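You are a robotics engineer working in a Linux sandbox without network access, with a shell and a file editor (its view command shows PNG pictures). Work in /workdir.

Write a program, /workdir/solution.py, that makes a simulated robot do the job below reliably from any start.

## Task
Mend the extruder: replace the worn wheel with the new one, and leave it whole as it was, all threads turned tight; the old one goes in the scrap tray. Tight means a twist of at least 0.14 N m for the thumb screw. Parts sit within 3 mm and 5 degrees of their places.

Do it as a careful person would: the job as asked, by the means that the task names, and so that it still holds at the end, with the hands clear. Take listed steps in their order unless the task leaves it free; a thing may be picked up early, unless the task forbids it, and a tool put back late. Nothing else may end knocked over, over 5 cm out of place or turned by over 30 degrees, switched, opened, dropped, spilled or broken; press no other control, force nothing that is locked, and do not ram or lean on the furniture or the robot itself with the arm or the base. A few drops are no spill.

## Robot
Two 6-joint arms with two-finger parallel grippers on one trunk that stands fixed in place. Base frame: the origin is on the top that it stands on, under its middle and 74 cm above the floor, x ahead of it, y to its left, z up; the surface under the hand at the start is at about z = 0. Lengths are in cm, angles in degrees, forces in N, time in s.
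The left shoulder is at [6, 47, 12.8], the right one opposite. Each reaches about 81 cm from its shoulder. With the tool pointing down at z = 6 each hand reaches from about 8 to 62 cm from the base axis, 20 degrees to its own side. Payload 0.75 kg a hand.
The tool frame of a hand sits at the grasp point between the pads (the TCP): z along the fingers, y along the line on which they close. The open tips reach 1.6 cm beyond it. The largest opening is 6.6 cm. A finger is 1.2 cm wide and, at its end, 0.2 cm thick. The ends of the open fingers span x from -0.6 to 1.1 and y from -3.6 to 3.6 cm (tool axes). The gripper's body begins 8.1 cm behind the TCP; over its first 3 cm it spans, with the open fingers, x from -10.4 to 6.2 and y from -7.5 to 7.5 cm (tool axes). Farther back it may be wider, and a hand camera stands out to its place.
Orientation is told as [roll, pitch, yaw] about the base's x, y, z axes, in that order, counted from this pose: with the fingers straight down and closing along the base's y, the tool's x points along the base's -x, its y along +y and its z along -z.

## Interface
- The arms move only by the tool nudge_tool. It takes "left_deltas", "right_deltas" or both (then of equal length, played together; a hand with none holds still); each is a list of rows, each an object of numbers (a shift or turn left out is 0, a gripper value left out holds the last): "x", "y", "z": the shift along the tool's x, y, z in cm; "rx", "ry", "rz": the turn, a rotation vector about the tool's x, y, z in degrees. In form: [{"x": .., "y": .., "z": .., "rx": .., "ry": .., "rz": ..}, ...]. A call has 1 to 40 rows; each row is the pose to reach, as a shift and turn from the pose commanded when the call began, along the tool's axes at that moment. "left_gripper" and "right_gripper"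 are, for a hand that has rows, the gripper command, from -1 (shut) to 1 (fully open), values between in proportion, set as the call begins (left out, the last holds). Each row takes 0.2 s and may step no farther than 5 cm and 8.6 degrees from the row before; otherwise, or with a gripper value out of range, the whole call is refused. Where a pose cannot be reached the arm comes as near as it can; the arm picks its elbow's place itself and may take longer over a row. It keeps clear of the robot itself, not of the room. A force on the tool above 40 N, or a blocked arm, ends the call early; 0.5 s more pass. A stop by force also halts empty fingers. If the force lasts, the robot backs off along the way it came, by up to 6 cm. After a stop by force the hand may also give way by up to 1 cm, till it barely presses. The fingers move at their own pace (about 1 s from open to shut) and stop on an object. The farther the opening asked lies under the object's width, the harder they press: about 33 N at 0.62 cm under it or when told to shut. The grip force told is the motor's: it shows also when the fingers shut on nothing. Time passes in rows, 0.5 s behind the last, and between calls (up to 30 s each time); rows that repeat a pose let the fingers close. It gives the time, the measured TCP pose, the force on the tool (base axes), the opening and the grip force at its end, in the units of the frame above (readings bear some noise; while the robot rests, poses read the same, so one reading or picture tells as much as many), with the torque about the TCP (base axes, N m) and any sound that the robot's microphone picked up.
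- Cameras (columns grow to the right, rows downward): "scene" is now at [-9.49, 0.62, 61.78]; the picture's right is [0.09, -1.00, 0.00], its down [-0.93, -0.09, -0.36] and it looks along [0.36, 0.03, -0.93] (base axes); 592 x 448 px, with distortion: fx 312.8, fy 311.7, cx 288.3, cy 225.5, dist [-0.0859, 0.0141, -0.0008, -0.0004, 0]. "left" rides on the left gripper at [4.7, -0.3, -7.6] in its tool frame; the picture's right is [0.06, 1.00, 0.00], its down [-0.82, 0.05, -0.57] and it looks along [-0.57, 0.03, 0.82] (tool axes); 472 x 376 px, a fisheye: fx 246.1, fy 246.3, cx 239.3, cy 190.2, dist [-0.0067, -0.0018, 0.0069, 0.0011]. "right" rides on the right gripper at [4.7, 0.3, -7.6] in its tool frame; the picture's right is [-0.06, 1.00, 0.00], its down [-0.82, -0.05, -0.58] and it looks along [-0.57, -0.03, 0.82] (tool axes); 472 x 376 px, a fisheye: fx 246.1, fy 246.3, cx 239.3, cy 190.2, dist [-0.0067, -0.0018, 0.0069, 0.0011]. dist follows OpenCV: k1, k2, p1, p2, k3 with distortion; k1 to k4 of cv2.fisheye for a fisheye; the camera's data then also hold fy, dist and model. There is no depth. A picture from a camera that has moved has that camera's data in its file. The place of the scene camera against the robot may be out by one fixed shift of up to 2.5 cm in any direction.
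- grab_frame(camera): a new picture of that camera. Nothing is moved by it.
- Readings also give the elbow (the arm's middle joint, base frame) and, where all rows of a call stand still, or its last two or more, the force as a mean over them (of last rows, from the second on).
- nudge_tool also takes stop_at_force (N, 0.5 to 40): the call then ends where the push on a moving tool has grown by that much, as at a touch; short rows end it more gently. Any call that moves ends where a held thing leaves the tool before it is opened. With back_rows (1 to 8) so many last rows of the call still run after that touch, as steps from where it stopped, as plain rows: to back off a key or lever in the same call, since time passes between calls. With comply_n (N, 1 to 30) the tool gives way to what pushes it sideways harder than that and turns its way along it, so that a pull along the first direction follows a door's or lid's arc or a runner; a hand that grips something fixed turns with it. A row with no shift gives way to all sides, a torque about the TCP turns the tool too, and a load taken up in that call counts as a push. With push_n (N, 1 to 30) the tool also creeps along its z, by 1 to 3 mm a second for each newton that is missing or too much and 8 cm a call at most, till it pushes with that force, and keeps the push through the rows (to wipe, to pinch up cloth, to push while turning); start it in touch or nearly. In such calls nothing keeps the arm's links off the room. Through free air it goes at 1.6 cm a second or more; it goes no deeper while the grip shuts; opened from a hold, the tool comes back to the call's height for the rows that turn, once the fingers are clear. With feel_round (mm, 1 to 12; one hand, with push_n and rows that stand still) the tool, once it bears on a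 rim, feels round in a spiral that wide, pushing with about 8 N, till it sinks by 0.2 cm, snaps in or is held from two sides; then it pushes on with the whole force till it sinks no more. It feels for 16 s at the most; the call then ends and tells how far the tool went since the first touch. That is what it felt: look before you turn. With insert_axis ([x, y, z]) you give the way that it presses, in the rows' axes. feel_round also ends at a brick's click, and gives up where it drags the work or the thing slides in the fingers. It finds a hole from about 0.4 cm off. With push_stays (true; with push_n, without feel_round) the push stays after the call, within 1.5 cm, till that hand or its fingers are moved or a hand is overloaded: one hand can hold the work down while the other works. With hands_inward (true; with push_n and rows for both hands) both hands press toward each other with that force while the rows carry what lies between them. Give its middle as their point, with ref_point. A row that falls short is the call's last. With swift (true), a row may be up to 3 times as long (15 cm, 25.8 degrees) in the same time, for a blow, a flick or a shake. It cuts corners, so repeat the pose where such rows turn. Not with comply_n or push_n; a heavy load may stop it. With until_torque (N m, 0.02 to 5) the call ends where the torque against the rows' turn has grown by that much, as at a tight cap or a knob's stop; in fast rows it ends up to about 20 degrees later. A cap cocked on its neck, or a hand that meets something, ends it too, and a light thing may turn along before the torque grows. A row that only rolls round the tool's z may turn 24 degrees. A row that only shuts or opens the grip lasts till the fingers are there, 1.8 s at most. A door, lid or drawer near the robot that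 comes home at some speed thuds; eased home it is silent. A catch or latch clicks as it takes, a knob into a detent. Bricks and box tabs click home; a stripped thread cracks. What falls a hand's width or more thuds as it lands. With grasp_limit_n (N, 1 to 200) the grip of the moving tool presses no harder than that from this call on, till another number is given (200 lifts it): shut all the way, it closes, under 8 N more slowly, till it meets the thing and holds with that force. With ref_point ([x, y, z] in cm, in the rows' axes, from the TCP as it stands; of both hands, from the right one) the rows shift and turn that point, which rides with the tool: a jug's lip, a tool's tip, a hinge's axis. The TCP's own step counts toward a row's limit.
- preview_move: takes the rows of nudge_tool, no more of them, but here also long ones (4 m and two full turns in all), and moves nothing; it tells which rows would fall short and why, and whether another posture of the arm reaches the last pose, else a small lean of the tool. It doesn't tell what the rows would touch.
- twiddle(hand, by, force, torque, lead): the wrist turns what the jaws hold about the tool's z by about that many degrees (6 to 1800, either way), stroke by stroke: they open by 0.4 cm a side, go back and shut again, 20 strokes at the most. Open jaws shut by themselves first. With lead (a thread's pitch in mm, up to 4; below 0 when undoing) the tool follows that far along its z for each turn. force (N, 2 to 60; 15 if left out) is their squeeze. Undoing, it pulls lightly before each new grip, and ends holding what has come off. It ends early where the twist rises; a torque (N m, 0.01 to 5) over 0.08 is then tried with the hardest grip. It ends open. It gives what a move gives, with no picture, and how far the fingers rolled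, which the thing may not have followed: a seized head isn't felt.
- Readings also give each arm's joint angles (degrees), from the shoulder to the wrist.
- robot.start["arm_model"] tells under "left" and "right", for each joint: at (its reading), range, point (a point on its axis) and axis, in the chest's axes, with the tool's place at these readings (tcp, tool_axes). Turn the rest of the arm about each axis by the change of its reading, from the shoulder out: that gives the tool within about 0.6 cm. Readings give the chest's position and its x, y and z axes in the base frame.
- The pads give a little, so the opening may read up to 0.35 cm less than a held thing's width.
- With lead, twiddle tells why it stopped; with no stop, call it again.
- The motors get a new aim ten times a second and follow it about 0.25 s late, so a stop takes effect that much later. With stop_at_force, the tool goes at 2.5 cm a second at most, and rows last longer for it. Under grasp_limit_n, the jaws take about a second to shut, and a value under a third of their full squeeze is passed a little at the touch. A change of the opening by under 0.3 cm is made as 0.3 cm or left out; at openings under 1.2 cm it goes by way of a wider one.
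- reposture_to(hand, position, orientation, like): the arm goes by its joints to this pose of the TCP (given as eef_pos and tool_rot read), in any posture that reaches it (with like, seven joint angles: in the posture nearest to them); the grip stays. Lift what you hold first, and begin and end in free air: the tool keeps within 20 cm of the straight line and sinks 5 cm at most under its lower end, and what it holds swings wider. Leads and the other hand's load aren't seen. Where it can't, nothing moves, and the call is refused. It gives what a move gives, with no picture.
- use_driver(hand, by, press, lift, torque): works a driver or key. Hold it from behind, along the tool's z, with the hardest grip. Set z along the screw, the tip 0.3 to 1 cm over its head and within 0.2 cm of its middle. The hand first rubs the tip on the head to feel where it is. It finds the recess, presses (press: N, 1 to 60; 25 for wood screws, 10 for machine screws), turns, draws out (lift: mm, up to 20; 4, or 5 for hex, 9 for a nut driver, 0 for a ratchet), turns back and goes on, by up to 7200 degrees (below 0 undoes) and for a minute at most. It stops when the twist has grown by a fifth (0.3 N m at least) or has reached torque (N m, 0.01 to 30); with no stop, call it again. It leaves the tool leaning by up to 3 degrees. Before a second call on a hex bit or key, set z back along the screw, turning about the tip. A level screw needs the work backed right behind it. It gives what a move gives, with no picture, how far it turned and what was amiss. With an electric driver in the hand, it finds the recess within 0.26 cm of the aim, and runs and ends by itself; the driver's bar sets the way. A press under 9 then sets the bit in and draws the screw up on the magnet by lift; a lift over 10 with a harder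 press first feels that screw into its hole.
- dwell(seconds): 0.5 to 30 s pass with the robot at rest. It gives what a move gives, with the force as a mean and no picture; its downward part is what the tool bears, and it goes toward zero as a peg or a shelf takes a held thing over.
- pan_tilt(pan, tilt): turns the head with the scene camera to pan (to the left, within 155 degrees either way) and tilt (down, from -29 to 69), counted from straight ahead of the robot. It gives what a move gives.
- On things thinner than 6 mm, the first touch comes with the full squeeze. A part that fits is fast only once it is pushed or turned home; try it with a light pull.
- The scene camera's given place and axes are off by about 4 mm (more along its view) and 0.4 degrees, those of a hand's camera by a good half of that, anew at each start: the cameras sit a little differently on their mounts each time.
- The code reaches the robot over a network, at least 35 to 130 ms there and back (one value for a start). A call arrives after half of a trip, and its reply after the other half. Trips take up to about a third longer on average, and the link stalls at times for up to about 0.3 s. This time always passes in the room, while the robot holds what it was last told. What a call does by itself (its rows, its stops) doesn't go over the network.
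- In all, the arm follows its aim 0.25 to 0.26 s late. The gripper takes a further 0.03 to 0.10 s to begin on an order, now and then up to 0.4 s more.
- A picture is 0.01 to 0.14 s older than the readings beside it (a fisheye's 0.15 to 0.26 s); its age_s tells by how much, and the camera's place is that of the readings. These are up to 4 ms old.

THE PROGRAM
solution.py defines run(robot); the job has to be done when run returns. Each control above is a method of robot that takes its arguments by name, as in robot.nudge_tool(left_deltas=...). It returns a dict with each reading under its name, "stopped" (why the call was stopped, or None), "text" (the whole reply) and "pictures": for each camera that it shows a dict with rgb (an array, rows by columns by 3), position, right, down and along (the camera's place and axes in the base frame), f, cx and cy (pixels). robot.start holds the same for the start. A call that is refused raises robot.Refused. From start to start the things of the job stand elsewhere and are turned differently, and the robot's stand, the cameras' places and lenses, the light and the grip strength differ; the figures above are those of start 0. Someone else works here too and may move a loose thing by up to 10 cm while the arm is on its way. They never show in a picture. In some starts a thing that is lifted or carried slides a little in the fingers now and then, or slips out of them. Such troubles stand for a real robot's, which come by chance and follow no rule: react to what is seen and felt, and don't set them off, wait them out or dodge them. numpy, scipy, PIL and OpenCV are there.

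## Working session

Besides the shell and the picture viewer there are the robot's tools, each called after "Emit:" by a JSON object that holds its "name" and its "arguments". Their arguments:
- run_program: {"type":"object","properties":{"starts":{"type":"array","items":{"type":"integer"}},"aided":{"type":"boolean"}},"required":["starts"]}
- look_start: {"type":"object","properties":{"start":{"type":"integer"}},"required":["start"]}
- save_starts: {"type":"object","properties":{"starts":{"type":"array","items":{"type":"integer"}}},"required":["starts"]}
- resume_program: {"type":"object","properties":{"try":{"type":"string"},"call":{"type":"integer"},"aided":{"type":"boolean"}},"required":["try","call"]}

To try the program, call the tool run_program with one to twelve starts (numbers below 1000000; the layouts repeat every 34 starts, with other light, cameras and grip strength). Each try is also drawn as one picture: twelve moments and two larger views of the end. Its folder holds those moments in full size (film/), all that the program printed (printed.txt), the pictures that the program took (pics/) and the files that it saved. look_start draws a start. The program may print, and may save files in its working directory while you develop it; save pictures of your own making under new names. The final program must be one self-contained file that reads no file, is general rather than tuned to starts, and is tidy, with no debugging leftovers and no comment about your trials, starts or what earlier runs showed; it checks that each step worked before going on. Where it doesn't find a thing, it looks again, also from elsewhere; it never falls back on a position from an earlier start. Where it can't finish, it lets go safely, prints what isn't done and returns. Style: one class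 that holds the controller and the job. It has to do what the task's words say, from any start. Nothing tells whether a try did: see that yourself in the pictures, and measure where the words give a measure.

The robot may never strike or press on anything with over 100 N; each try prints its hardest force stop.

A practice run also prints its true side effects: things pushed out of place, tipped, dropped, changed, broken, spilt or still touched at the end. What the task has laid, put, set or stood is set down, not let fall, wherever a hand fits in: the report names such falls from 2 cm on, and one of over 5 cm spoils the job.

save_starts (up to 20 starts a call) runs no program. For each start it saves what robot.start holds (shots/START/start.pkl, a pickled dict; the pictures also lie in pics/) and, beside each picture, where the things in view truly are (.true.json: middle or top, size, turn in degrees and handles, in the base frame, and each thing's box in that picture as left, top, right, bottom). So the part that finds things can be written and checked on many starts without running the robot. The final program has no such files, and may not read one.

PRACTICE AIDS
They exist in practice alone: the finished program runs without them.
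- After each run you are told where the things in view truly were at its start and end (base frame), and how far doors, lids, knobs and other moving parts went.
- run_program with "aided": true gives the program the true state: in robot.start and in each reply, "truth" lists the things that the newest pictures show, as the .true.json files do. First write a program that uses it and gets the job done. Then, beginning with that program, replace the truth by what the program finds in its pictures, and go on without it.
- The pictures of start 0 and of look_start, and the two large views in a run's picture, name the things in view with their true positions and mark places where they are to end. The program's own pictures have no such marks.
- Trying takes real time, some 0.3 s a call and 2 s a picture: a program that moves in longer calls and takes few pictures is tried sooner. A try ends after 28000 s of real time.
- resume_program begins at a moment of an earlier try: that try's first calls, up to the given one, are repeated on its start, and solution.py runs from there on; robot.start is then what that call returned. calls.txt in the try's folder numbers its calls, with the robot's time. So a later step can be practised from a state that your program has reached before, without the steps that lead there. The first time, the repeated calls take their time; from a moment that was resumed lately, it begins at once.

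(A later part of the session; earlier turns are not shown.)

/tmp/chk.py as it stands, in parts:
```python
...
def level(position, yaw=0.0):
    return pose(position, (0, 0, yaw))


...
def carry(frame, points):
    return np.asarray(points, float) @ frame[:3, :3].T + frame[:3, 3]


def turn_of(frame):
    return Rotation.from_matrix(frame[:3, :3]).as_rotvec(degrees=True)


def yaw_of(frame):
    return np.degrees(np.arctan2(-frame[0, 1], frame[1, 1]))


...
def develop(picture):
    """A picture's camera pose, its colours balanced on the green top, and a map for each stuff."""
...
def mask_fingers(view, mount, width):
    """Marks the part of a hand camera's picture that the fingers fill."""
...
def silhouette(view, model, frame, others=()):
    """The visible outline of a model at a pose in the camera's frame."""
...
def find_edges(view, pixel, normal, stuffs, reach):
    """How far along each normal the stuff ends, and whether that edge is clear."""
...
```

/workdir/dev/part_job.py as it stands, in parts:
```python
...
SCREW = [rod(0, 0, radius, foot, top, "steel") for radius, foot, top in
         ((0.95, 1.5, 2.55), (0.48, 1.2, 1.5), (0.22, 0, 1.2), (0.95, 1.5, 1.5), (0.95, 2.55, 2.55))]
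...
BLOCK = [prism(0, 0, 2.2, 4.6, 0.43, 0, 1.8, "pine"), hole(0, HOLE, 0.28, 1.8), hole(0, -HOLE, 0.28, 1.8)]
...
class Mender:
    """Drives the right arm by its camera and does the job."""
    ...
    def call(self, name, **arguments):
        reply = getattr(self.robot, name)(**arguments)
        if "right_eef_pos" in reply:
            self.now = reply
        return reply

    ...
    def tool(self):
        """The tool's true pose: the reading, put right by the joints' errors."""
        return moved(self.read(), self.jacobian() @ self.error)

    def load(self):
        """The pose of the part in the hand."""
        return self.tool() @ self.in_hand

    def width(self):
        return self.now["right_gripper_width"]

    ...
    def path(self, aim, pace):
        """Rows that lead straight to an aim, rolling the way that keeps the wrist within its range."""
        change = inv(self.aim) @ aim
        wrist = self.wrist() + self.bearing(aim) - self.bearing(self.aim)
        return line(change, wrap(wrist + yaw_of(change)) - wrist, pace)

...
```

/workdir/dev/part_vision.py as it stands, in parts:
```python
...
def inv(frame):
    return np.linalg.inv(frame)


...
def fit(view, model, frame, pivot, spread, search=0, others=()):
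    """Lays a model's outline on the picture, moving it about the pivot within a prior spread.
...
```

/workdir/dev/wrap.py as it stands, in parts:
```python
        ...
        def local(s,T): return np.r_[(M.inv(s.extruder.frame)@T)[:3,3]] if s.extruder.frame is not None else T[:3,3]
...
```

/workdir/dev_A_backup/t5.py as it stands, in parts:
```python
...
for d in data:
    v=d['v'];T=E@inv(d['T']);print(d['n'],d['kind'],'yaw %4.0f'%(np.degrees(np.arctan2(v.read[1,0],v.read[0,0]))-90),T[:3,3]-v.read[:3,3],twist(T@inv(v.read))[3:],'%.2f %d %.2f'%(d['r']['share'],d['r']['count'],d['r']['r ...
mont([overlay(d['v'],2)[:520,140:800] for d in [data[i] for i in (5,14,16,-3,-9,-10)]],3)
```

```bash
cd /workdir; grep -v -E "  step|refine" runs/038_start17/detail.txt | awk '$1>=640' | cut -c1-230 | head -80
```

```text
 642   744 choose [  8.98 -22.     1.93] yaw 0 axis [ 0.77 -0.   -0.64] cost 58.9 crowd 0.0 strain 0.0 6240 options 1.0 s
 654   765 press -> -0.01 floor -1.30
 655   766 let go left screw [ -3.98 -15.66   0.93]
 656   766 choose [  7.98 -18.     7.  ] yaw 90 axis [ 0.  0. -1.] cost 7.0 crowd 0.0 strain 0.0 36 options 0.0 s
 662   777 sight left screw 0.69 [ -1.97 -15.73   0.  ] TRUE [ -2.3 -15.7   1. ] 92.0 90
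 662   777 study left screw True 90 [ -3.75 -15.65   0.94] TRUE [ -2.3 -15.7   1. ] 92.0 90
 663   777 choose [ 11.15 -21.91   1.59] yaw 0 axis [-0.64 -0.   -0.77] cost 28.0 crowd 0.0 strain 0.0 8 options 0.0 s
 668   786 sight left screw 0.68 [ -2.37 -15.33   0.  ] TRUE [ -2.3 -15.7   1. ] 92.0 90
 680   797 press -> -0.11 floor -4.00
 690   806 close left screw 1.85 33.0 moved [-0.05 -0.01 -0.01] F [0.53 0.62 1.52]
 691   806 choose [22.01 -8.77  2.96] yaw 90 axis [-0.01  0.77 -0.64] cost 5.1 crowd 0.0 strain 0.0 6240 options 0.2 s
 703   827 press -> 0.17 floor -1.30
 704   828 let go left screw [10.09 -1.51  0.19]
 705   828 choose [18.54 -6.   10.  ] yaw 150 axis [ 0.  0. -1.] cost 12.0 crowd 0.0 strain 0.0 36 options 0.0 s
 711   837 sight left screw 0.74 [ 8.85 -0.15  0.  ] TRUE [ 9.2 -0.3  1. ] -134.0 90
 711   837 study left screw True 90 [10.1  -1.24  0.94] TRUE [ 9.2 -0.3  1. ] -134.0 90
 713   837 choose [19.8  -5.61  1.59] yaw 140 axis [ 0.49 -0.41 -0.77] cost 26.7 crowd 1.8 strain 0.0 8 options 0.0 s
 716   841 sight left screw 0.74 [ 8.65 -0.35  0.  ] TRUE [ 9.2 -0.3  1. ] -134.0 90
 720   846 TEXT ['stopped in row 3 (right hand): the force on the tool passed its limit at 52 N (the readings are from after the stop); the commanded pose is now the measured one']
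 720   846 TROUBLE stopped in row 3 (right hand): the force on the tool passed its limit at 52 N (the readings are from after the stop); the commanded pose is now the measured one
 726   853 orient extruder [ 0.11  0.2  16.28] err [-0.94 -0.19  0.32 -1.13  3.02  0.68] fit 0.99 261
 727   853 choose [19.86 -5.68  1.59] yaw 134 axis [ 0.45 -0.46 -0.77] cost 26.5 crowd 1.9 strain 0.0 8 options 0.0 s
 731   858 sight left screw 0.73 [ 8.45 -0.35  0.  ] TRUE [ 9.2 -0.3  1. ] -134.0 90
 735   863 TEXT ['stopped in row 3 (right hand): the force on the tool passed its limit at 47 N (the readings are from after the stop); the commanded pose is now the measured one']
 735   863 TROUBLE stopped in row 3 (right hand): the force on the tool passed its limit at 47 N (the readings are from after the stop); the commanded pose is now the measured one
 741   870 orient extruder [ 0.09  0.21 16.14] err [-0.92 -0.2   0.36 -1.15  3.05  0.75] fit 0.99 259
 742   870 choose [19.79 -5.76  1.59] yaw 137 axis [ 0.47 -0.44 -0.77] cost 26.6 crowd 1.8 strain 0.0 8 options 0.0 s
 746   875 sight left screw 0.77 [ 8.65 -0.35  0.  ] TRUE [ 9.2 -0.3  1. ] -134.0 90
 750   880 TEXT ['stopped in row 3 (right hand): the force on the tool passed its limit at 48 N (the readings are from after the stop); the commanded pose is now the measured one']
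 750   880 TROUBLE stopped in row 3 (right hand): the force on the tool passed its limit at 48 N (the readings are from after the stop); the commanded pose is now the measured one
 756   887 orient extruder [ 0.21  0.25 16.18] err [-0.92 -0.07  0.1  -1.17  3.16  0.74] fit 0.98 260
 757   887 choose [19.83 -5.71  1.59] yaw 134 axis [ 0.45 -0.46 -0.77] cost 26.5 crowd 2.0 strain 0.0 8 options 0.0 s
 761   892 sight left screw 0.74 [ 8.45 -0.15  0.  ] TRUE [ 9.2 -0.3  1. ] -134.0 90
 766   898 TEXT ['stopped in row 2 (right hand): the force on the tool passed its limit at 44 N (the readings are from after the stop); the commanded pose is now the measured one']
 766   898 TROUBLE stopped in row 2 (right hand): the force on the tool passed its limit at 44 N (the readings are from after the stop); the commanded pose is now the measured one
 772   905 orient extruder [ 0.11  0.11 16.03] err [-0.88 -0.13  0.22 -1.22  3.07  0.75] fit 0.98 259
 773   905 choose [19.82 -5.61  1.59] yaw 134 axis [ 0.45 -0.46 -0.77] cost 26.5 crowd 2.0 strain 0.0 8 options 0.0 s
 777   910 sight left screw 0.77 [ 8.45 -0.35  0.  ] TRUE [ 9.2 -0.3  1. ] -134.0 90
 781   915 TEXT ['stopped in row 3 (right hand): the force on the tool passed its limit at 42 N (the readings are from after the stop); the commanded pose is now the measured one']
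 781   915 TROUBLE stopped in row 3 (right hand): the force on the tool passed its limit at 42 N (the readings are from after the stop); the commanded pose is now the measured one
 781   915 ===== take the hand away
```

```bash
cd /workdir; cat /tmp/pecks2.py | head -40; grep -v -E "  step" runs/038_start15/detail.txt | awk '$1<=190' | cut -c1-230 | head -80
```

```text
import re,glob,sys,numpy as np
from collections import defaultdict
R=defaultdict(list);S=defaultdict(list)
for f in sorted(glob.glob('runs/%s_start*/detail.txt'%sys.argv[1])):
    stage='';st=[]
    for l in open(f):
        if '=====' in l: stage=l.split('=====')[1].strip()
        m=re.search(r'step \[(.*?)\] miss \[(.*?)\] F \[(.*?)\]',l)
        if m: st.append((float(m.group(1).split()[2]),float(m.group(3).split()[2]))); continue
        m=re.search(r'press -> (\S+) floor (\S+)',l)
        if m and m.group(2) in('8.85','9.15','1.45'):
            ok=float(m.group(1))<=float(m.group(2))+1e-3
            R[stage.replace('right ','').replace('left ',''),ok].append(st)
        elif m and m.group(2) in ('5.10','6.70','8.40','8.30','0.30'): S[stage].append(float(m.group(1)))
        st=[]
for (s,ok),rows in sorted(R.items()):
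    if ok: print(s,'ok',len(rows),'max F',sorted(int(max(x[1] for x in r)) for r in rows))
    else: print(s,'miss',len(rows),[tuple(int(x[1]) for x in r[-3:]) for r in rows][:16])
for s,v in S.items(): print(s,np.sort(v))
   0     0 ===== find the extruder
  15    21 extruder [10.89 -5.83  0.  ] 0.3261491185076934 err [ 1.91  0.29  0.15 -0.99 -0.28 -1.9 ] shift [-2.29  0.53 -0.47] spot 0.35 fit 0.96 336 left [29.87, 47.65, 34.97]
  15    21 ===== look over the top
  20    30 sight tray 0.84 [ 0.22 20.23  0.  ]
  20    30 sight screw block 0.87 [  5.8 -18.4   0. ] TRUE [  6. -18.   0.] -90.0 0
  20    30 sight new wheel 0.83 [10.29 -2.63  0.  ] TRUE [10.3 -2.6  0. ] 160.0 0
  20    30 ===== take out the right screw
  22    34 orient extruder [-1.03 -5.12 16.19] err [ 2.    0.4  -0.09 -0.89  0.08 -1.88] fit 0.96 250
  26    38 orient extruder [ 0.1  -4.51 12.34] err [ 2.    0.41 -0.06 -1.07 -0.01 -1.8 ] fit 0.99 213
  79   125 orient extruder [ 0.17 -4.33 15.62] err [ 1.96  0.26  0.18 -0.95 -0.26 -1.81] fit 0.98 245
  81   126 orient extruder [ 0.2  -4.04 14.58] err [ 1.94  0.3   0.08 -0.96 -0.14 -1.87] fit 0.99 245
  85   131 close right screw 1.84 32.9 moved [-0.    0.03 -0.04] F [0.53 0.93 7.45]
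  88   133 choose [ 16.46 -21.67   4.85] yaw 160 axis [-0.  0. -1.] cost 9.3 crowd 0.0 strain 0.0 36 options 0.0 s
  93   140 orient screw block [-1.24  2.57 16.4 ] err [ 6.74 -2.75  3.02 -4.54 -1.64  4.12] fit 1.00 178 load [-0.7   2.45 13.38] TRUE [  6.1 -15.6  13.4] 94.0 0
  93   140 refine right screw [  5.11 -15.95  13.41] 69.4 0.55 18 in hand [ 0.37 -0.    3.01] was [ 0.37 -0.    3.05] TRUE [  6.1 -15.6  13.4] 94.0 0
  93   140 refine right screw [  5.13 -15.95  13.43] 69.4 0.55 18 in hand [ 0.39 -0.    3.  ] was [ 0.37 -0.    3.05] TRUE [  6.1 -15.6  13.4] 94.0 0
  96   143 orient screw block [0.94 2.37 5.58] err [ 2.58 -1.28  1.79 -1.48 -0.73 -0.49] fit 0.95 125 load [1.14 2.29 2.57] TRUE [  7.3 -15.7   2.6] 94.0 4
  96   143 refine right screw [  6.96 -16.12   2.6 ] 68.7 0.58 19 in hand [0.39 0.   2.97] was [ 0.39 -0.    3.  ] TRUE [  7.3 -15.7   2.6] 94.0 4
  96   143 refine right screw [  6.96 -16.12   2.6 ] 68.7 0.58 19 in hand [ 0.39 -0.    2.97] was [ 0.39 -0.    3.  ] TRUE [  7.3 -15.7   2.6] 94.0 4
 103   150 press -> 1.83 floor 1.45
 107   153 orient screw block [-0.76  2.74  5.67] err [ 3.74 -0.9   1.53 -2.19 -0.69  0.74] fit 0.73 104 load [-0.37  2.61  2.7 ] TRUE [  5.9 -15.6   2.7] 95.0 1
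 107   153 refine right screw [  5.44 -15.79   2.69] 70.5 0.61 20 in hand [ 0.39 -0.    2.99] was [ 0.39 -0.    2.97] TRUE [  5.9 -15.6   2.7] 95.0 1
 107   153 refine right screw [  5.45 -15.8    2.7 ] 70.5 0.61 20 in hand [ 0.4  -0.    2.97] was [ 0.39 -0.    2.97] TRUE [  5.9 -15.6   2.7] 95.0 1
 116   162 press -> 1.74 floor 1.45
 120   164 orient screw block [-0.7   2.44  5.74] err [ 4.41 -1.01  1.67 -2.6  -0.59  1.12] fit 0.84 117 load [-0.31  2.3   2.77] TRUE [  6.2 -15.9   2.8] 95.0 1
 120   164 refine right screw [  5.51 -16.1    2.78] 70.4 0.67 22 in hand [ 0.4  -0.    2.97] was [ 0.4  -0.    2.97] TRUE [  6.2 -15.9   2.8] 95.0 1
 120   164 refine right screw [  5.51 -16.1    2.77] 70.4 0.67 22 in hand [0.4  0.   2.97] was [ 0.4  -0.    2.97] TRUE [  6.2 -15.9   2.8] 95.0 1
 129   173 press -> 1.74 floor 1.45
 133   176 orient screw block [-0.52  2.62  5.66] err [ 4.12 -1.39  2.05 -1.73 -0.65 -0.06] fit 0.92 127 load [-0.18  2.5   2.68] TRUE [  6.6 -15.6   2.7] 94.0 1
 133   176 refine right screw [  5.64 -15.9    2.68] 70.1 0.70 23 in hand [ 0.4  -0.    2.97] was [0.4  0.   2.97] TRUE [  6.6 -15.6   2.7] 94.0 1
 133   176 refine right screw [  5.64 -15.89   2.67] 70.1 0.70 23 in hand [0.39 0.   2.98] was [0.4  0.   2.97] TRUE [  6.6 -15.6   2.7] 94.0 1
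 143   186 press -> 1.76 floor 1.45
 146   189 orient screw block [-0.49  2.79  5.96] err [ 4.75 -1.2   1.84 -2.09 -0.5   0.69] fit 0.87 122 load [-0.1   2.66  2.98] TRUE [  6.8 -15.6   3. ] 94.0 2
 146   189 refine right screw [  5.72 -15.74   2.97] 69.8 0.73 24 in hand [ 0.39 -0.    2.99] was [0.39 0.   2.98] TRUE [  6.8 -15.6   3. ] 94.0 2
 146   189 refine right screw [  5.73 -15.74   2.99] 69.8 0.73 24 in hand [ 0.4  -0.    2.97] was [0.39 0.   2.98] TRUE [  6.8 -15.6   3. ] 94.0 2
 154   196 press -> 1.74 floor 1.45
 158   200 orient screw block [-0.53  2.62  5.73] err [ 4.7  -1.31  2.01 -1.89 -0.64  0.37] fit 0.90 123 load [-0.14  2.5   2.76] TRUE [  6.8 -15.7   2.8] 93.0 3
 158   200 refine right screw [  5.68 -15.9    2.77] 69.5 0.64 21 in hand [ 0.4  -0.    2.96] was [0.4  0.   2.97] TRUE [  6.8 -15.7   2.8] 93.0 3
 158   200 refine right screw [  5.67 -15.9    2.76] 69.5 0.64 21 in hand [0.4  0.   2.97] was [0.4  0.   2.97] TRUE [  6.8 -15.7   2.8] 93.0 3
 163   205 press -> 1.38 floor 1.45
 167   208 press -> 0.59 floor 0.30
 168   209 let go right screw [  5.82 -16.     0.6 ]
 168   209 ===== take out the left screw
 173   217 orient extruder [ 2.07  4.79 16.32] err [ 1.62  0.09  0.5  -0.86 -0.68 -2.1 ] fit 0.78 90
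 177   220 orient extruder [-0.13  4.76 12.04] err [ 1.71  0.45 -0.08 -1.05 -0.19 -2.14] fit 0.98 122
```

```bash
cd /workdir; cat /tmp/data.py | head -40; cat > /tmp/blk.py <<'E'
import sys,glob,pickle,numpy as np
sys.path.insert(0,'/workdir/dev')
np.set_printoptions(precision=2,suppress=True,linewidth=200)
rows=[]
for f in sorted(glob.glob('runs/03[4-8]_start*/log.pkl')):
    L=pickle.load(open(f,'rb'))
    for k,l in enumerate(L):
        if l['name']=='grab_frame' and l['held'] and 'screw' in l['held'] and 'truth' in l['out'] and l['args']['camera']=='right':
            b=l['frames']['screw block'][0]
            if np.linalg.norm(l['tool'][:2,3]-b[:2,3])<5:
                nxt=next(m for m in L[k+1:] if 'error' in m)
                rows.append(dict(run=f.split('/')[1],k=k,l=l,nxt={a:nxt[a] for a in ('error','in_hand')}))
pickle.dump(rows,open('/tmp/blk.pkl','wb'))
print(len(rows)); print(rows[0]['l']['out']['truth'])
E
python3 /tmp/blk.py
```

```text
import sys,json,glob,os; sys.path.insert(0,'/workdir/dev')
from dbg import *
from part_job import *
def targets():
    for run in sorted(os.listdir('/workdir/runs')):
        if run[:3]!='033': continue
        for i,v,o,l in logviews(run):
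            if 'target' in l:
                mask_fingers(v,l['mount'],o['right_gripper_width']); v.camera=l['tool']@l['mount']
                t,lean,h=l['target']; p=carry(l['extruder'],np.array(t['centre'])-(12,-6,0))
                yield run[9:],i,v,l,t,lean,h,p
def helds(runs='03[24]'):
    for run in sorted(glob.glob('/workdir/runs/%s_*'%runs)):
        run=os.path.basename(run)
        for i,v,o,l in logviews(run):
            if l['held'] and l['args']['camera']=='right':
                mask_fingers(v,l['mount'],o['right_gripper_width']); v.camera=l['tool']@l['mount']
                yield run,i,v,l
def crop(v,p,r=45,s=2,im=None):
    c=project(v,carry(inv(v.camera),p))[0]
    if im is None: im=np.asarray(v.lens['rgb'])[:,:,::-1].copy()
    k=im.shape[1]/472
    return cv2.resize(cv2.getRectSubPix(im,(int(2*r*k),int(2*r*k)),tuple(map(float,(c+.5)*k-.5))),(int(2*r*s),int(2*r*s)),interpolation=cv2.INTER_CUBIC)
def label(im,t): cv2.putText(im,t,(2,12),0,.42,(0,255,255),1); return im
145
[{'name': 'new wheel', 'centre': [23.3, -10.0, 0.8], 'size': [1.5, 1.4, 1.6], 'yaw': -116.0, 'tilt': 0, 'foot_top_z': [0.0, 1.6]}, {'name': 'reduction gear', 'centre': [12.0, -6.0, 7.8], 'size': [4.8, 4.8, 1.6], 'yaw': -90.0, 'tilt': 0, 'foot_top_z': [7.0, 8.6]}, {'name': 'extruder bridge', 'centre': [12.0, -6.0, 9.1], 'size': [11.2, 2.4, 0.8], 'yaw': -90.0, 'tilt': 0, 'foot_top_z': [8.7, 9.5]}, {'name': 'thumb screw', 'centre': [12.0, -1.4, 9.6], 'size': [2.0, 2.0, 2.6], 'yaw': -90.0, 'tilt': 0, 'foot_top_z': [8.3, 10.9]}, {'name': 'thumb screw', 'centre': [18.4, -22.2, 14.4], 'size': [2.0, 2.0, 2.6], 'yaw': 29.0, 'tilt': 0, 'foot_top_z': [13.1, 15.8]}, {'name': 'scrap', 'top': [12.0, 14.0, 0.4], 'size': [11.4, 8.4], 'yaw': -90.0}, {'name': 'screw block', 'centre': [18.0, -24.0,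 0.9], 'size': [9.2, 4.4, 1.8], 'yaw': -90.0, 'tilt': 0, 'foot_top_z': [0.0, 1.8]}, {'name': 'leaflet', 'centre': [42.1, -32.0, 13.3], 'size': [42.0, 19.3, 26.5], 'yaw': 90.0, 'tilt': 0, 'foot_top_z': [0.0, 26.5]}, {'name': 'leaflet', 'centre': [40.9, 22.5, 13.3], 'size': [42.0, 19.3, 26.5], 'yaw': -95.0, 'tilt': 0, 'foot_top_z': [0.0, 26.5]}, {'name': 'scrap tray', 'centre': [12.0, 14.0, 1.3], 'size': [12.0, 9.0, 2.5], 'yaw': -90.0, 'tilt': 0, 'foot_top_z': [0.0, 2.5]}]
```

```bash
cd /workdir; cat > /tmp/blk2.py <<'E'
import sys,glob,pickle,numpy as np
sys.path.insert(0,'/workdir/dev')
from part_job import *
np.set_printoptions(precision=2,suppress=True,linewidth=200)
rows=pickle.load(open('/tmp/blk.pkl','rb'))
for r in rows:
    l=r['l']; tr=l['out']['truth']
    b=[t for t in tr if t['name']=='screw block']; s=[t for t in tr if t['name']=='thumb screw']
    if not b: continue
    b=b[0]; s=max([t for t in s if np.linalg.norm(np.subtract(t['centre'],b['centre'])[:2])<6],key=lambda t:t['centre'][2],default=None)
    if s is None: continue
    v=develop(l['pic']); mask_fingers(v,l['mount'],l['out']['right_gripper_width']); v.camera=l['tool']@l['mount']
    B=l['frames']['screw block'][0]; local=inv(v.camera)
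    others=[(SCREW,local@l['tool']@l['in_hand'])]+[(SCREW,local@l['frames'][n][0]) for n in('left screw','right screw') if n!=l['held'] and l['frames'][n][0] is not None]
    f=fit(v,BLOCK,local@B,local@l['tool'],(1,1,1,3,3,3),10,others)
    if f.share<.55: f=fit(v,BLOCK,local@B,local@l['tool'],(1,1,1,3,3,3),30,others)
    rel=inv(f.frame)@local@l['tool']@r['nxt']['in_hand']
    est=carry(rel,1.275*UP)
    true=carry(inv(level((*b['centre'][:2],0),b['yaw']+90)),s['centre'])
    W=v.camera@f.frame
    print(r['run'],r['k'],'yaw %4.0f'%yaw_of(l['tool']),'z %.1f'%est[2],'true-est',true-est,'tilt est',turn_of(level(0,-yaw_of(W))@W)[:2],'screw tilt',s['tilt'],'%.2f %d'%(f.share,f.count),b['centre'][:2],b['yaw'])
E
python3 /tmp/blk2.py | grep -E "^03[68]"
```

```text
Traceback (most recent call last):
  File "/tmp/blk2.py", line 12, in <module>
    v=develop(l['pic']); mask_fingers(v,l['mount'],l['out']['right_gripper_width']); v.camera=l['tool']@l['mount']
                                                   ~~~~~~~~^^^^^^^^^^^^^^^^^^^^^^^
KeyError: 'right_gripper_width'
```

```bash
cd /workdir; sed -i "s/rows.append(dict(run=f.split('\/')\[1\],k=k,l=l,/rows.append(dict(run=f.split('\/')[1],k=k,l=l,w=next(m['out']['right_gripper_width'] for m in L[k::-1] if 'right_gripper_width' in m['out']),/" /tmp/blk.py; python3 /tmp/blk.py | head -1; sed -i "s/l\['out'\]\['right_gripper_width'\]/r['w']/" /tmp/blk2.py; python3 /tmp/blk2.py | grep -E "^03[68]" | cut -c3-
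```

```text
145
6_start26 77 yaw   90 z 14.3 true-est [-0.04  0.22  0.3 ] tilt est [-1.08 -0.61] screw tilt 1 0.99 163 [18.0, -24.0] -90.0
6_start26 81 yaw   90 z 4.1 true-est [0.   0.03 0.2 ] tilt est [0.85 0.1 ] screw tilt 1 1.00 96 [18.0, -24.0] -90.0
6_start26 96 yaw   90 z 4.1 true-est [ 0.07 -0.02  0.21] tilt est [0.03 0.2 ] screw tilt 2 1.00 96 [17.9, -24.2] -90.0
6_start26 106 yaw   90 z 4.0 true-est [-0.05 -0.05  0.23] tilt est [ 0.04 -0.03] screw tilt 2 0.98 93 [18.1, -24.4] -91.0
6_start26 188 yaw   90 z 14.3 true-est [-0.42 -0.67  0.37] tilt est [ 2.5  -2.07] screw tilt 1 0.97 112 [18.5, -24.2] -93.0
6_start26 192 yaw   90 z 4.2 true-est [-0.02 -0.02  0.15] tilt est [-2.95  1.28] screw tilt 3 0.97 71 [18.5, -24.2] -93.0
6_start27 87 yaw   90 z 14.3 true-est [0.01 0.1  0.21] tilt est [-0.96 -0.05] screw tilt 0 1.00 164 [18.0, -24.0] -90.0
6_start27 91 yaw   90 z 3.9 true-est [-0.06 -0.06  0.06] tilt est [0.64 0.06] screw tilt 0 1.00 97 [18.0, -24.0] -90.0
6_start27 179 yaw   91 z 14.3 true-est [-0.04 -0.37  0.31] tilt est [ 1.93 -0.52] screw tilt 1 0.93 101 [18.3, -23.9] -91.0
6_start27 182 yaw   90 z 4.2 true-est [ 0.09 -0.01  0.06] tilt est [-2.14  0.77] screw tilt 2 0.99 79 [18.3, -23.9] -91.0
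6_start31 74 yaw   90 z 14.4 true-est [-0.01  0.15  0.13] tilt est [-0.69 -0.16] screw tilt 1 1.00 164 [18.0, -24.0] -90.0
6_start31 77 yaw   90 z 3.9 true-est [-0.03  0.01  0.07] tilt est [0.28 0.2 ] screw tilt 0 1.00 87 [18.0, -24.0] -90.0
6_start31 156 yaw   90 z 14.7 true-est [-0.18 -0.48  0.15] tilt est [ 1.88 -0.85] screw tilt 1 1.00 113 [18.5, -24.2] -90.0
6_start31 159 yaw   90 z 3.9 true-est [ 0.02 -0.01  0.08] tilt est [-2.02  0.79] screw tilt 2 0.99 71 [18.5, -24.2] -90.0
6_start33 75 yaw   90 z 13.9 true-est [-0.14 -0.09  0.11] tilt est [-0.03 -0.64] screw tilt 1 1.00 164 [18.0, -24.0] -90.0
6_start33 79 yaw   90 z 3.8 true-est [-0.05 -0.09 -0.01] tilt est [-0.16  0.32] screw tilt 0 1.00 89 [18.0, -24.0] -90.0
6_start33 162 yaw   90 z 13.8 true-est [-0.34 -0.78  0.24] tilt est [ 3.91 -1.99] screw tilt 2 1.00 122 [18.2, -23.9] -90.0
6_start33 166 yaw   90 z 4.0 true-est [-0.03 -0.03  0.27] tilt est [-3.75  1.15] screw tilt 4 0.96 71 [18.2, -23.9] -90.0
6_start6 82 yaw   95 z 14.2 true-est [-0.02  0.06  0.1 ] tilt est [-0.09 -0.4 ] screw tilt 0 1.00 164 [18.0, -24.0] -90.0
6_start6 86 yaw   95 z 3.8 true-est [0.08 0.03 0.12] tilt est [-0.17  0.21] screw tilt 0 1.00 88 [18.0, -24.0] -90.0
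6_start6 94 yaw   95 z 4.3 true-est [-0.02 -0.01  0.14] tilt est [ 0.05 -0.07] screw tilt 0 1.00 97 [18.2, -24.0] -91.0
6_start6 170 yaw   95 z 14.4 true-est [-0.14 -0.7   0.24] tilt est [ 3.3  -1.01] screw tilt 1 1.00 113 [18.1, -23.6] -91.0
6_start6 173 yaw   95 z 4.1 true-est [ 0.03 -0.05  0.14] tilt est [-3.28  0.85] screw tilt 3 0.97 69 [18.1, -23.6] -91.0
6_start9 74 yaw   95 z 14.5 true-est [-0.08 -0.08  0.14] tilt est [-0.48 -0.52] screw tilt 0 1.00 164 [18.0, -24.0] -90.0
6_start9 77 yaw   95 z 4.0 true-est [-0.05 -0.03  0.09] tilt est [-0.06  0.35] screw tilt 1 1.00 90 [18.0, -24.0] -90.0
6_start9 166 yaw   95 z 15.1 true-est [-0.15 -0.73  0.28] tilt est [ 2.63 -0.96] screw tilt 1 0.99 110 [18.2, -24.0] -90.0
6_start9 169 yaw   96 z 4.1 true-est [ 0.02 -0.07  0.1 ] tilt est [-3.11  0.86] screw tilt 4 1.00 69 [18.2, -24.0] -90.0
8_start13 90 yaw  150 z 14.6 true-est [0.76 0.04 0.07] tilt est [0.19 2.93] screw tilt 0 1.00 178 [18.0, -24.0] -90.0
8_start13 94 yaw  150 z 4.1 true-est [-0.09  0.01 -0.03] tilt est [-0.28 -2.39] screw tilt 3 0.95 124 [18.0, -24.0] -90.0
8_start13 181 yaw  150 z 14.6 true-est [ 0.56 -0.19  0.04] tilt est [0.44 2.01] screw tilt 1 1.00 162 [18.3, -23.7] -91.0
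8_start13 184 yaw  150 z 4.1 true-est [ 0.03 -0.11 -0.12] tilt est [ 1.24 -0.6 ] screw tilt 3 0.93 82 [18.3, -23.7] -91.0
8_start14 90 yaw  150 z 14.6 true-est [ 0.29 -0.09  0.05] tilt est [0.33 1.39] screw tilt 0 1.00 178 [18.0, -24.0] -90.0
8_start14 93 yaw  150 z 3.9 true-est [ 0.02  0.01 -0.  ] tilt est [ 0.2  -0.62] screw tilt 1 0.95 120 [18.0, -24.0] -90.0
8_start14 106 yaw  150 z 3.9 true-est [ 0.14 -0.09  0.09] tilt est [2.38 5.64] screw tilt 1 0.78 111 [18.2, -24.1] -90.0
8_start14 119 yaw  150 z 4.4 true-est [-0.02  0.01  0.02] tilt est [-3.48 -4.3 ] screw tilt 6 0.94 138 [18.3, -24.2] -91.0
8_start14 210 yaw  150 z 14.3 true-est [ 0.24 -0.07  0.  ] tilt est [0.59 1.39] screw tilt 1 1.00 162 [18.4, -24.1] -92.0
8_start14 213 yaw  150 z 4.0 true-est [ 0.    0.01 -0.14] tilt est [0.52 0.01] screw tilt 2 0.93 82 [18.4, -24.1] -92.0
8_start15 92 yaw  160 z 14.7 true-est [ 0.87 -0.04  0.  ] tilt est [-0.01  3.77] screw tilt 0 1.00 178 [18.0, -24.0] -90.0
8_start15 95 yaw  160 z 3.9 true-est [0.09 0.04 0.03] tilt est [-0.55 -2.65] screw tilt 4 0.95 125 [18.0, -24.0] -90.0
8_start15 106 yaw  160 z 4.0 true-est [ 0.07 -0.11  0.03] tilt est [0.4  0.46] screw tilt 1 0.73 104 [18.2, -24.1] -90.0
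8_start15 119 yaw  160 z 4.0 true-est [ 0.08 -0.1   0.05] tilt est [0.27 0.25] screw tilt 1 0.84 117 [18.4, -24.1] -91.0
8_start15 132 yaw  160 z 3.9 true-est [ 0.13 -0.    0.05] tilt est [-0.37 -0.6 ] screw tilt 1 0.92 127 [18.6, -24.1] -91.0
8_start15 145 yaw  160 z 4.3 true-est [ 0.16 -0.06  0.04] tilt est [0.24 0.21] screw tilt 2 0.87 122 [18.7, -24.2] -91.0
8_start15 157 yaw  159 z 4.0 true-est [0.06 0.   0.06] tilt est [-0.14 -0.11] screw tilt 3 0.90 123 [18.8, -24.2] -92.0
8_start15 227 yaw  150 z 14.8 true-est [0.25 0.03 0.05] tilt est [0.2  1.03] screw tilt 1 0.90 150 [18.6, -24.7] -94.0
8_start15 230 yaw  150 z 4.0 true-est [ 0.05 -0.02 -0.04] tilt est [0.87 0.23] screw tilt 1 0.95 84 [18.6, -24.7] -94.0
8_start15 241 yaw  150 z 3.9 true-est [0.12 0.01 0.06] tilt est [-0.43  1.65] screw tilt 1 0.71 64 [18.6, -24.7] -94.0
8_start15 253 yaw  150 z 4.2 true-est [ 0.13  0.07 -0.03] tilt est [-0.38 -1.47] screw tilt 3 0.91 81 [18.7, -24.6] -94.0
8_start17 83 yaw  150 z 14.5 true-est [ 0.73 -0.13  0.03] tilt est [0.35 3.57] screw tilt 1 1.00 178 [18.0, -24.0] -90.0
8_start17 86 yaw  150 z 4.1 true-est [ 0.02 -0.03 -0.01] tilt est [-0.25 -2.2 ] screw tilt 3 0.95 119 [18.0, -24.0] -90.0
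8_start17 170 yaw  150 z 14.9 true-est [ 1.01 -0.07  0.13] tilt est [-0.    4.47] screw tilt 1 1.00 162 [17.8, -24.4] -91.0
8_start17 173 yaw  150 z 4.1 true-est [ 0.24 -0.08 -0.13] tilt est [0.56 0.82] screw tilt 4 0.97 86 [17.8, -24.4] -91.0
8_start17 182 yaw  150 z 4.0 true-est [ 0.1  -0.03  0.07] tilt est [-0.02 -2.65] screw tilt 4 0.99 90 [17.8, -24.5] -91.0
8_start17 536 yaw -180 z 1.8 true-est [-0.08  0.06 -0.54] tilt est [-1.1   0.74] screw tilt 180 1.00 36 [17.9, -24.3] -91.0
8_start2 97 yaw  150 z 14.5 true-est [0.84 0.04 0.06] tilt est [0.39 3.83] screw tilt 2 1.00 178 [18.0, -24.0] -90.0
8_start2 100 yaw  150 z 4.0 true-est [ 0.03  0.06 -0.09] tilt est [ 0.26 -2.82] screw tilt 4 0.97 119 [18.0, -24.0] -90.0
8_start4 80 yaw  160 z 14.7 true-est [ 0.97 -0.11  0.14] tilt est [0.51 4.2 ] screw tilt 1 1.00 178 [18.0, -24.0] -90.0
8_start4 84 yaw  160 z 4.1 true-est [0.02 0.04 0.05] tilt est [-0.75 -3.13] screw tilt 4 0.97 118 [18.0, -24.0] -90.0
8_start5 82 yaw  150 z 14.6 true-est [ 0.51 -0.13  0.11] tilt est [0.07 2.48] screw tilt 0 1.00 178 [18.0, -24.0] -90.0
8_start5 85 yaw  150 z 4.0 true-est [ 0.08 -0.06  0.04] tilt est [ 0.19 -1.32] screw tilt 2 0.93 116 [18.0, -24.0] -90.0
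8_start5 174 yaw  150 z 14.9 true-est [ 0.78 -0.09 -0.06] tilt est [0.79 3.53] screw tilt 0 1.00 162 [17.9, -24.4] -93.0
8_start5 177 yaw  150 z 4.2 true-est [ 0.2  -0.15 -0.24] tilt est [1.58 0.72] screw tilt 3 0.93 81 [17.9, -24.4] -93.0
8_start5 187 yaw  150 z 3.9 true-est [ 0.05 -0.08 -0.18] tilt est [-0.37 -1.29] screw tilt 4 0.92 80 [17.9, -24.4] -93.0
```

```bash
cd /workdir; cat > /tmp/blk3.py <<'E'
import sys,glob,pickle,numpy as np
sys.path.insert(0,'/workdir/dev')
from part_job import *
np.set_printoptions(precision=2,suppress=True,linewidth=200)
res={}
for f in sorted(glob.glob('runs/03[4-8]_start*/log.pkl')):
    L=pickle.load(open(f,'rb'))
    st=pickle.load(open(f.replace('log.pkl','state_find_the_extruder.pkl'),'rb')) if glob.glob(f.replace('log.pkl','state_find_the_extruder.pkl')) else None
    if st is None: continue
    m=Mender.__new__(Mender); m.arm=st['arm']; good=None
    for k,l in enumerate(L):
        if 'right_eef_pos' in l['out']: m.now=l['out']
        if l['name']!='grab_frame' or l['args']['camera']!='right' or 'truth' not in l['out'] or l['extruder'] is None: continue
        nxt=next((x for x in L[k+1:] if 'error' in x),None)
        B=l['frames']['screw block'][0]
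        if not(l['held'] and 'screw' in l['held'] and B is not None and np.linalg.norm(l['tool'][:2,3]-B[:2,3])<5):
            if nxt and np.linalg.norm(l['tool'][:2,3]-l['extruder'][:2,3])<7: good=nxt['error']
            continue
        tr=l['out']['truth']
        b=[t for t in tr if t['name']=='screw block']; s=[t for t in tr if t['name']=='thumb screw']
        if not b: continue
        b=b[0]; s=max([t for t in s if np.linalg.norm(np.subtract(t['centre'],b['centre'])[:2])<6],key=lambda t:t['centre'][2],default=None)
        if s is None or s['tilt']>20: continue
        v=develop(l['pic']); mask_fingers(v,l['mount'],m.width())
        m.error=good; tool=m.tool(); v.camera=tool@l['mount']; local=inv(v.camera)
        B0=tool@inv(l['tool'])@B; B0=level(B0[:3,3],yaw_of(B0))
        true=carry(inv(level((*b['centre'][:2],0),b['yaw']+90)),s['centre'])
        for name,sg,piv in (('tool3',3,0),('blk0',0,1),('blk.3',.3,1),('blk.6',.6,1),('blk1',1,1)):
            others=[(SCREW,local@tool@l['in_hand'])]+[(SCREW,local@B0@inv(B)@l['frames'][n][0]) for n in('left screw','right screw') if n!=l['held'] and l['frames'][n][0] is not None]
            P=local@(B0 if piv else tool)
            r=fit(v,BLOCK,local@B0,P,(1,1,1,sg,sg,3),20,others)
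            r=fit(v,BLOCK,r.frame,r.frame if piv else P,(1,1,1,sg/2,sg/2,3),8,others)
            est=carry(inv(r.frame)@local@tool@nxt['in_hand'],1.275*UP); W=v.camera@r.frame
            res.setdefault((name,'far' if est[2]>8 else 'near',int(yaw_of(tool)%360>120)),[]).append(np.r_[true-est,turn_of(level(0,-yaw_of(W))@W)[:2],r.share,W[2,3]])
for k in sorted(res,key=lambda k:k[::-1]):
    A=np.array(res[k]); print(k,len(A),'mean',A.mean(0),'sd',A.std(0),'min share %.2f'%A[:,5].min())
E
python3 /tmp/blk3.py
```

```text
Traceback (most recent call last):
  File "/tmp/blk3.py", line 8, in <module>
    st=pickle.load(open(f.replace('log.pkl','state_find_the_extruder.pkl'),'rb')) if glob.glob(f.replace('log.pkl','state_find_the_extruder.pkl')) else None
       ~~~~~~~~~~~^^^^^^^^^^^^^^^^^^^^^^^^^^^^^^^^^^^^^^^^^^^^^^^^^^^^^^^^^^^^^^^
ModuleNotFoundError: No module named 'job'
```

```bash
cd /workdir; sed -i "s/^from part_job import \*/from part_job import *\nimport part_job; sys.modules['job']=part_job/" /tmp/blk3.py; python3 /tmp/blk3.py
```

```text
Traceback (most recent call last):
  File "/tmp/blk3.py", line 9, in <module>
    st=pickle.load(open(f.replace('log.pkl','state_find_the_extruder.pkl'),'rb')) if glob.glob(f.replace('log.pkl','state_find_the_extruder.pkl')) else None
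       ~~~~~~~~~~~^^^^^^^^^^^^^^^^^^^^^^^^^^^^^^^^^^^^^^^^^^^^^^^^^^^^^^^^^^^^^^^
AttributeError: Can't get attribute 'Thing' on <module 'part_job' from '/workdir/dev/part_job.py'>
```

```bash
cd /workdir; sed -i "s/sys.modules\['job'\]=part_job/sys.modules['job']=part_job; part_job.Thing=part_job.Socket=type('X',(),{})/" /tmp/blk3.py; python3 /tmp/blk3.py
```

```text
('blk.3', 'far', 0) 42 mean [ 0.03 -0.03  0.23  0.   -0.    0.96  0.24] sd [0.06 0.08 0.09 0.04 0.01 0.05 0.15] min share 0.83
('blk.6', 'far', 0) 42 mean [ 0.03 -0.03  0.23  0.01 -0.    0.96  0.24] sd [0.06 0.07 0.09 0.15 0.03 0.05 0.15] min share 0.83
('blk0', 'far', 0) 42 mean [ 0.03 -0.03  0.23  0.   -0.    0.96  0.24] sd [0.06 0.08 0.09 0.   0.   0.05 0.15] min share 0.83
('blk1', 'far', 0) 42 mean [ 0.03 -0.05  0.22  0.08 -0.01  0.96  0.25] sd [0.06 0.1  0.09 0.42 0.08 0.04 0.15] min share 0.83
('tool3', 'far', 0) 42 mean [-0.08 -0.34  0.2   1.29 -0.51  0.99  0.29] sd [0.18 0.47 0.08 2.18 0.7  0.01 0.17] min share 0.94
('blk.3', 'near', 0) 67 mean [ 0.02 -0.04  0.14 -0.03  0.01  0.98  0.16] sd [0.06 0.05 0.07 0.04 0.02 0.02 0.1 ] min share 0.91
('blk.6', 'near', 0) 67 mean [ 0.02 -0.04  0.15 -0.09  0.02  0.98  0.16] sd [0.06 0.06 0.07 0.11 0.06 0.02 0.1 ] min share 0.92
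('blk0', 'near', 0) 67 mean [ 0.02 -0.04  0.14 -0.    0.    0.98  0.16] sd [0.06 0.05 0.07 0.   0.   0.02 0.1 ] min share 0.91
('blk1', 'near', 0) 67 mean [ 0.03 -0.04  0.15 -0.13  0.05  0.98  0.16] sd [0.06 0.06 0.07 0.16 0.12 0.02 0.1 ] min share 0.92
('tool3', 'near', 0) 67 mean [ 0.03 -0.03  0.15 -0.17  0.12  0.98  0.17] sd [0.06 0.06 0.07 0.19 0.3  0.02 0.1 ] min share 0.92
('blk.3', 'far', 1) 12 mean [-0.    0.01  0.02  0.02  0.12  0.95  0.07] sd [0.06 0.08 0.05 0.02 0.02 0.06 0.1 ] min share 0.83
('blk.6', 'far', 1) 12 mean [ 0.09 -0.01  0.02  0.09  0.53  0.97  0.06] sd [0.06 0.07 0.05 0.05 0.09 0.04 0.1 ] min share 0.90
('blk0', 'far', 1) 12 mean [-0.03  0.02  0.02  0.    0.    0.94  0.07] sd [0.05 0.08 0.05 0.   0.   0.06 0.1 ] min share 0.83
('blk1', 'far', 1) 12 mean [ 0.34 -0.03  0.02  0.18  1.57  0.99  0.06] sd [0.12 0.07 0.05 0.14 0.46 0.03 0.11] min share 0.90
('tool3', 'far', 1) 12 mean [ 0.72 -0.07  0.07  0.32  3.17  0.99  0.09] sd [0.27 0.06 0.06 0.27 1.15 0.03 0.1 ] min share 0.90
('blk.3', 'near', 1) 23 mean [-0.02  0.01 -0.02  0.02  0.03  0.9   0.02] sd [0.09 0.06 0.11 0.03 0.04 0.09 0.1 ] min share 0.65
('blk.6', 'near', 1) 23 mean [-0.02  0.01 -0.02  0.09  0.1   0.9   0.02] sd [0.09 0.06 0.11 0.1  0.13 0.09 0.1 ] min share 0.65
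('blk0', 'near', 1) 23 mean [-0.02  0.01 -0.02  0.    0.    0.9   0.02] sd [0.08 0.06 0.11 0.   0.   0.09 0.1 ] min share 0.67
('blk1', 'near', 1) 23 mean [-0.01  0.   -0.02  0.2   0.21  0.91  0.02] sd [0.09 0.06 0.11 0.17 0.23 0.09 0.1 ] min share 0.66
('tool3', 'near', 1) 23 mean [ 0.02 -0.03 -0.01  0.74  0.79  0.91  0.04] sd [0.07 0.06 0.08 0.74 1.28 0.07 0.05] min share 0.71
```

```bash
cd /workdir; cat dev/dbg.py; cat > /tmp/blk4.py <<'E'
import sys,glob,pickle,numpy as np
sys.path.insert(0,'/workdir/dev')
from part_job import *
rows=pickle.load(open('/tmp/blk.pkl','rb'))
ims=[]
for run,k in (('038_start15',92),('038_start15',106),('038_start14',106),('038_start15',241)):
    r=[r for r in rows if r['run']==run and r['k']==k][0]; l=r['l']
    v=develop(l['pic']); mask_fingers(v,l['mount'],r['w']); v.camera=l['tool']@l['mount']
    B=l['frames']['screw block'][0]; local=inv(v.camera)
    others=[(SCREW,local@l['tool']@l['in_hand'])]+[(SCREW,local@l['frames'][n][0]) for n in('left screw','right screw') if n!=l['held'] and l['frames'][n][0] is not None]
    f=fit(v,BLOCK,local@B,local@B,(1,1,1,0,0,3),20,others); f=fit(v,BLOCK,f.frame,f.frame,(1,1,1,0,0,3),8,others)
    im=cv2.resize(np.asarray(l['pic']['rgb'])[:,:,::-1].copy(),None,fx=3,fy=3,interpolation=cv2.INTER_CUBIC)
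    P,px,n,st=silhouette(v,BLOCK,f.frame,others); off,cl=find_edges(v,px,n,st,3)
    for p,o,c in zip(px,off,cl): cv2.circle(im,tuple(np.int32((p+.5)*3)),2,(0,255,0) if c and abs(o)<1 else (0,0,255),-1)
    c=np.int32(px.mean(0)*3); im=cv2.getRectSubPix(im,(800,500),(float(c[0]),float(c[1])))
    ims.append(im); print(f.share,f.count)
cv2.imwrite('/tmp/blk.png',np.vstack([np.hstack(ims[:2]),np.hstack(ims[2:])]))
E
python3 /tmp/blk4.py
```

```text
import cv2,numpy as np,pickle,sys
sys.path.insert(0,'/workdir/dev')
from part_vision import *
from mont import mont
np.set_printoptions(precision=2,suppress=True,linewidth=170)
def draw(v,items,s=3,gain=1.2):
    im=cv2.resize(np.asarray(v.lens['rgb'])[:,:,::-1],None,fx=s,fy=s,interpolation=cv2.INTER_CUBIC)
    im=(255*(im/255.)**(1/gain)).astype(np.uint8)
    b=cv2.resize(v.blind,None,fx=s,fy=s)>.5; im[b]=im[b]*.8+(40,0,0)
    for it in items:
        model,frame=it[:2]
        pts,pixel,normal,st=silhouette(v,model,frame,it[2] if len(it)>2 else ())
        if len(pts)<2: continue
        offset,good=find_edges(v,pixel,normal,st,2)
        for p,n,o,g in zip(pixel,normal,offset,good):
            q=lambda a:tuple(int(round(t)) for t in (a+.5)*s-.5)
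            c=g and abs(o)<1
            cv2.circle(im,q(p),1,(0,255,0) if c else ((0,0,255) if g else (255,0,0)),-1)
            if g and not c: cv2.line(im,q(p),q(p+n*o),(0,0,255),1)
    return im
def readpose(o,h='right'):
    T=pose(o[h+'_eef_pos']); T[:3,:3]=Rotation.from_euler('xyz',o[h+'_tool_rot'],degrees=True).as_matrix(); return T@DOWN
def logviews(run):
    out=[];last=None
    for i,l in enumerate(pickle.load(open('/workdir/runs/%s/log.pkl'%run,'rb'))):
        if 'right_eef_pos' in l['out']: last=l['out']
        if 'pic' in l and last is not None: out.append((i+1,develop(l['pic']),last,l))
    return out
0.898876404494382 160
0.7291666666666666 105
0.6408450704225352 91
0.6966292134831461 62
```

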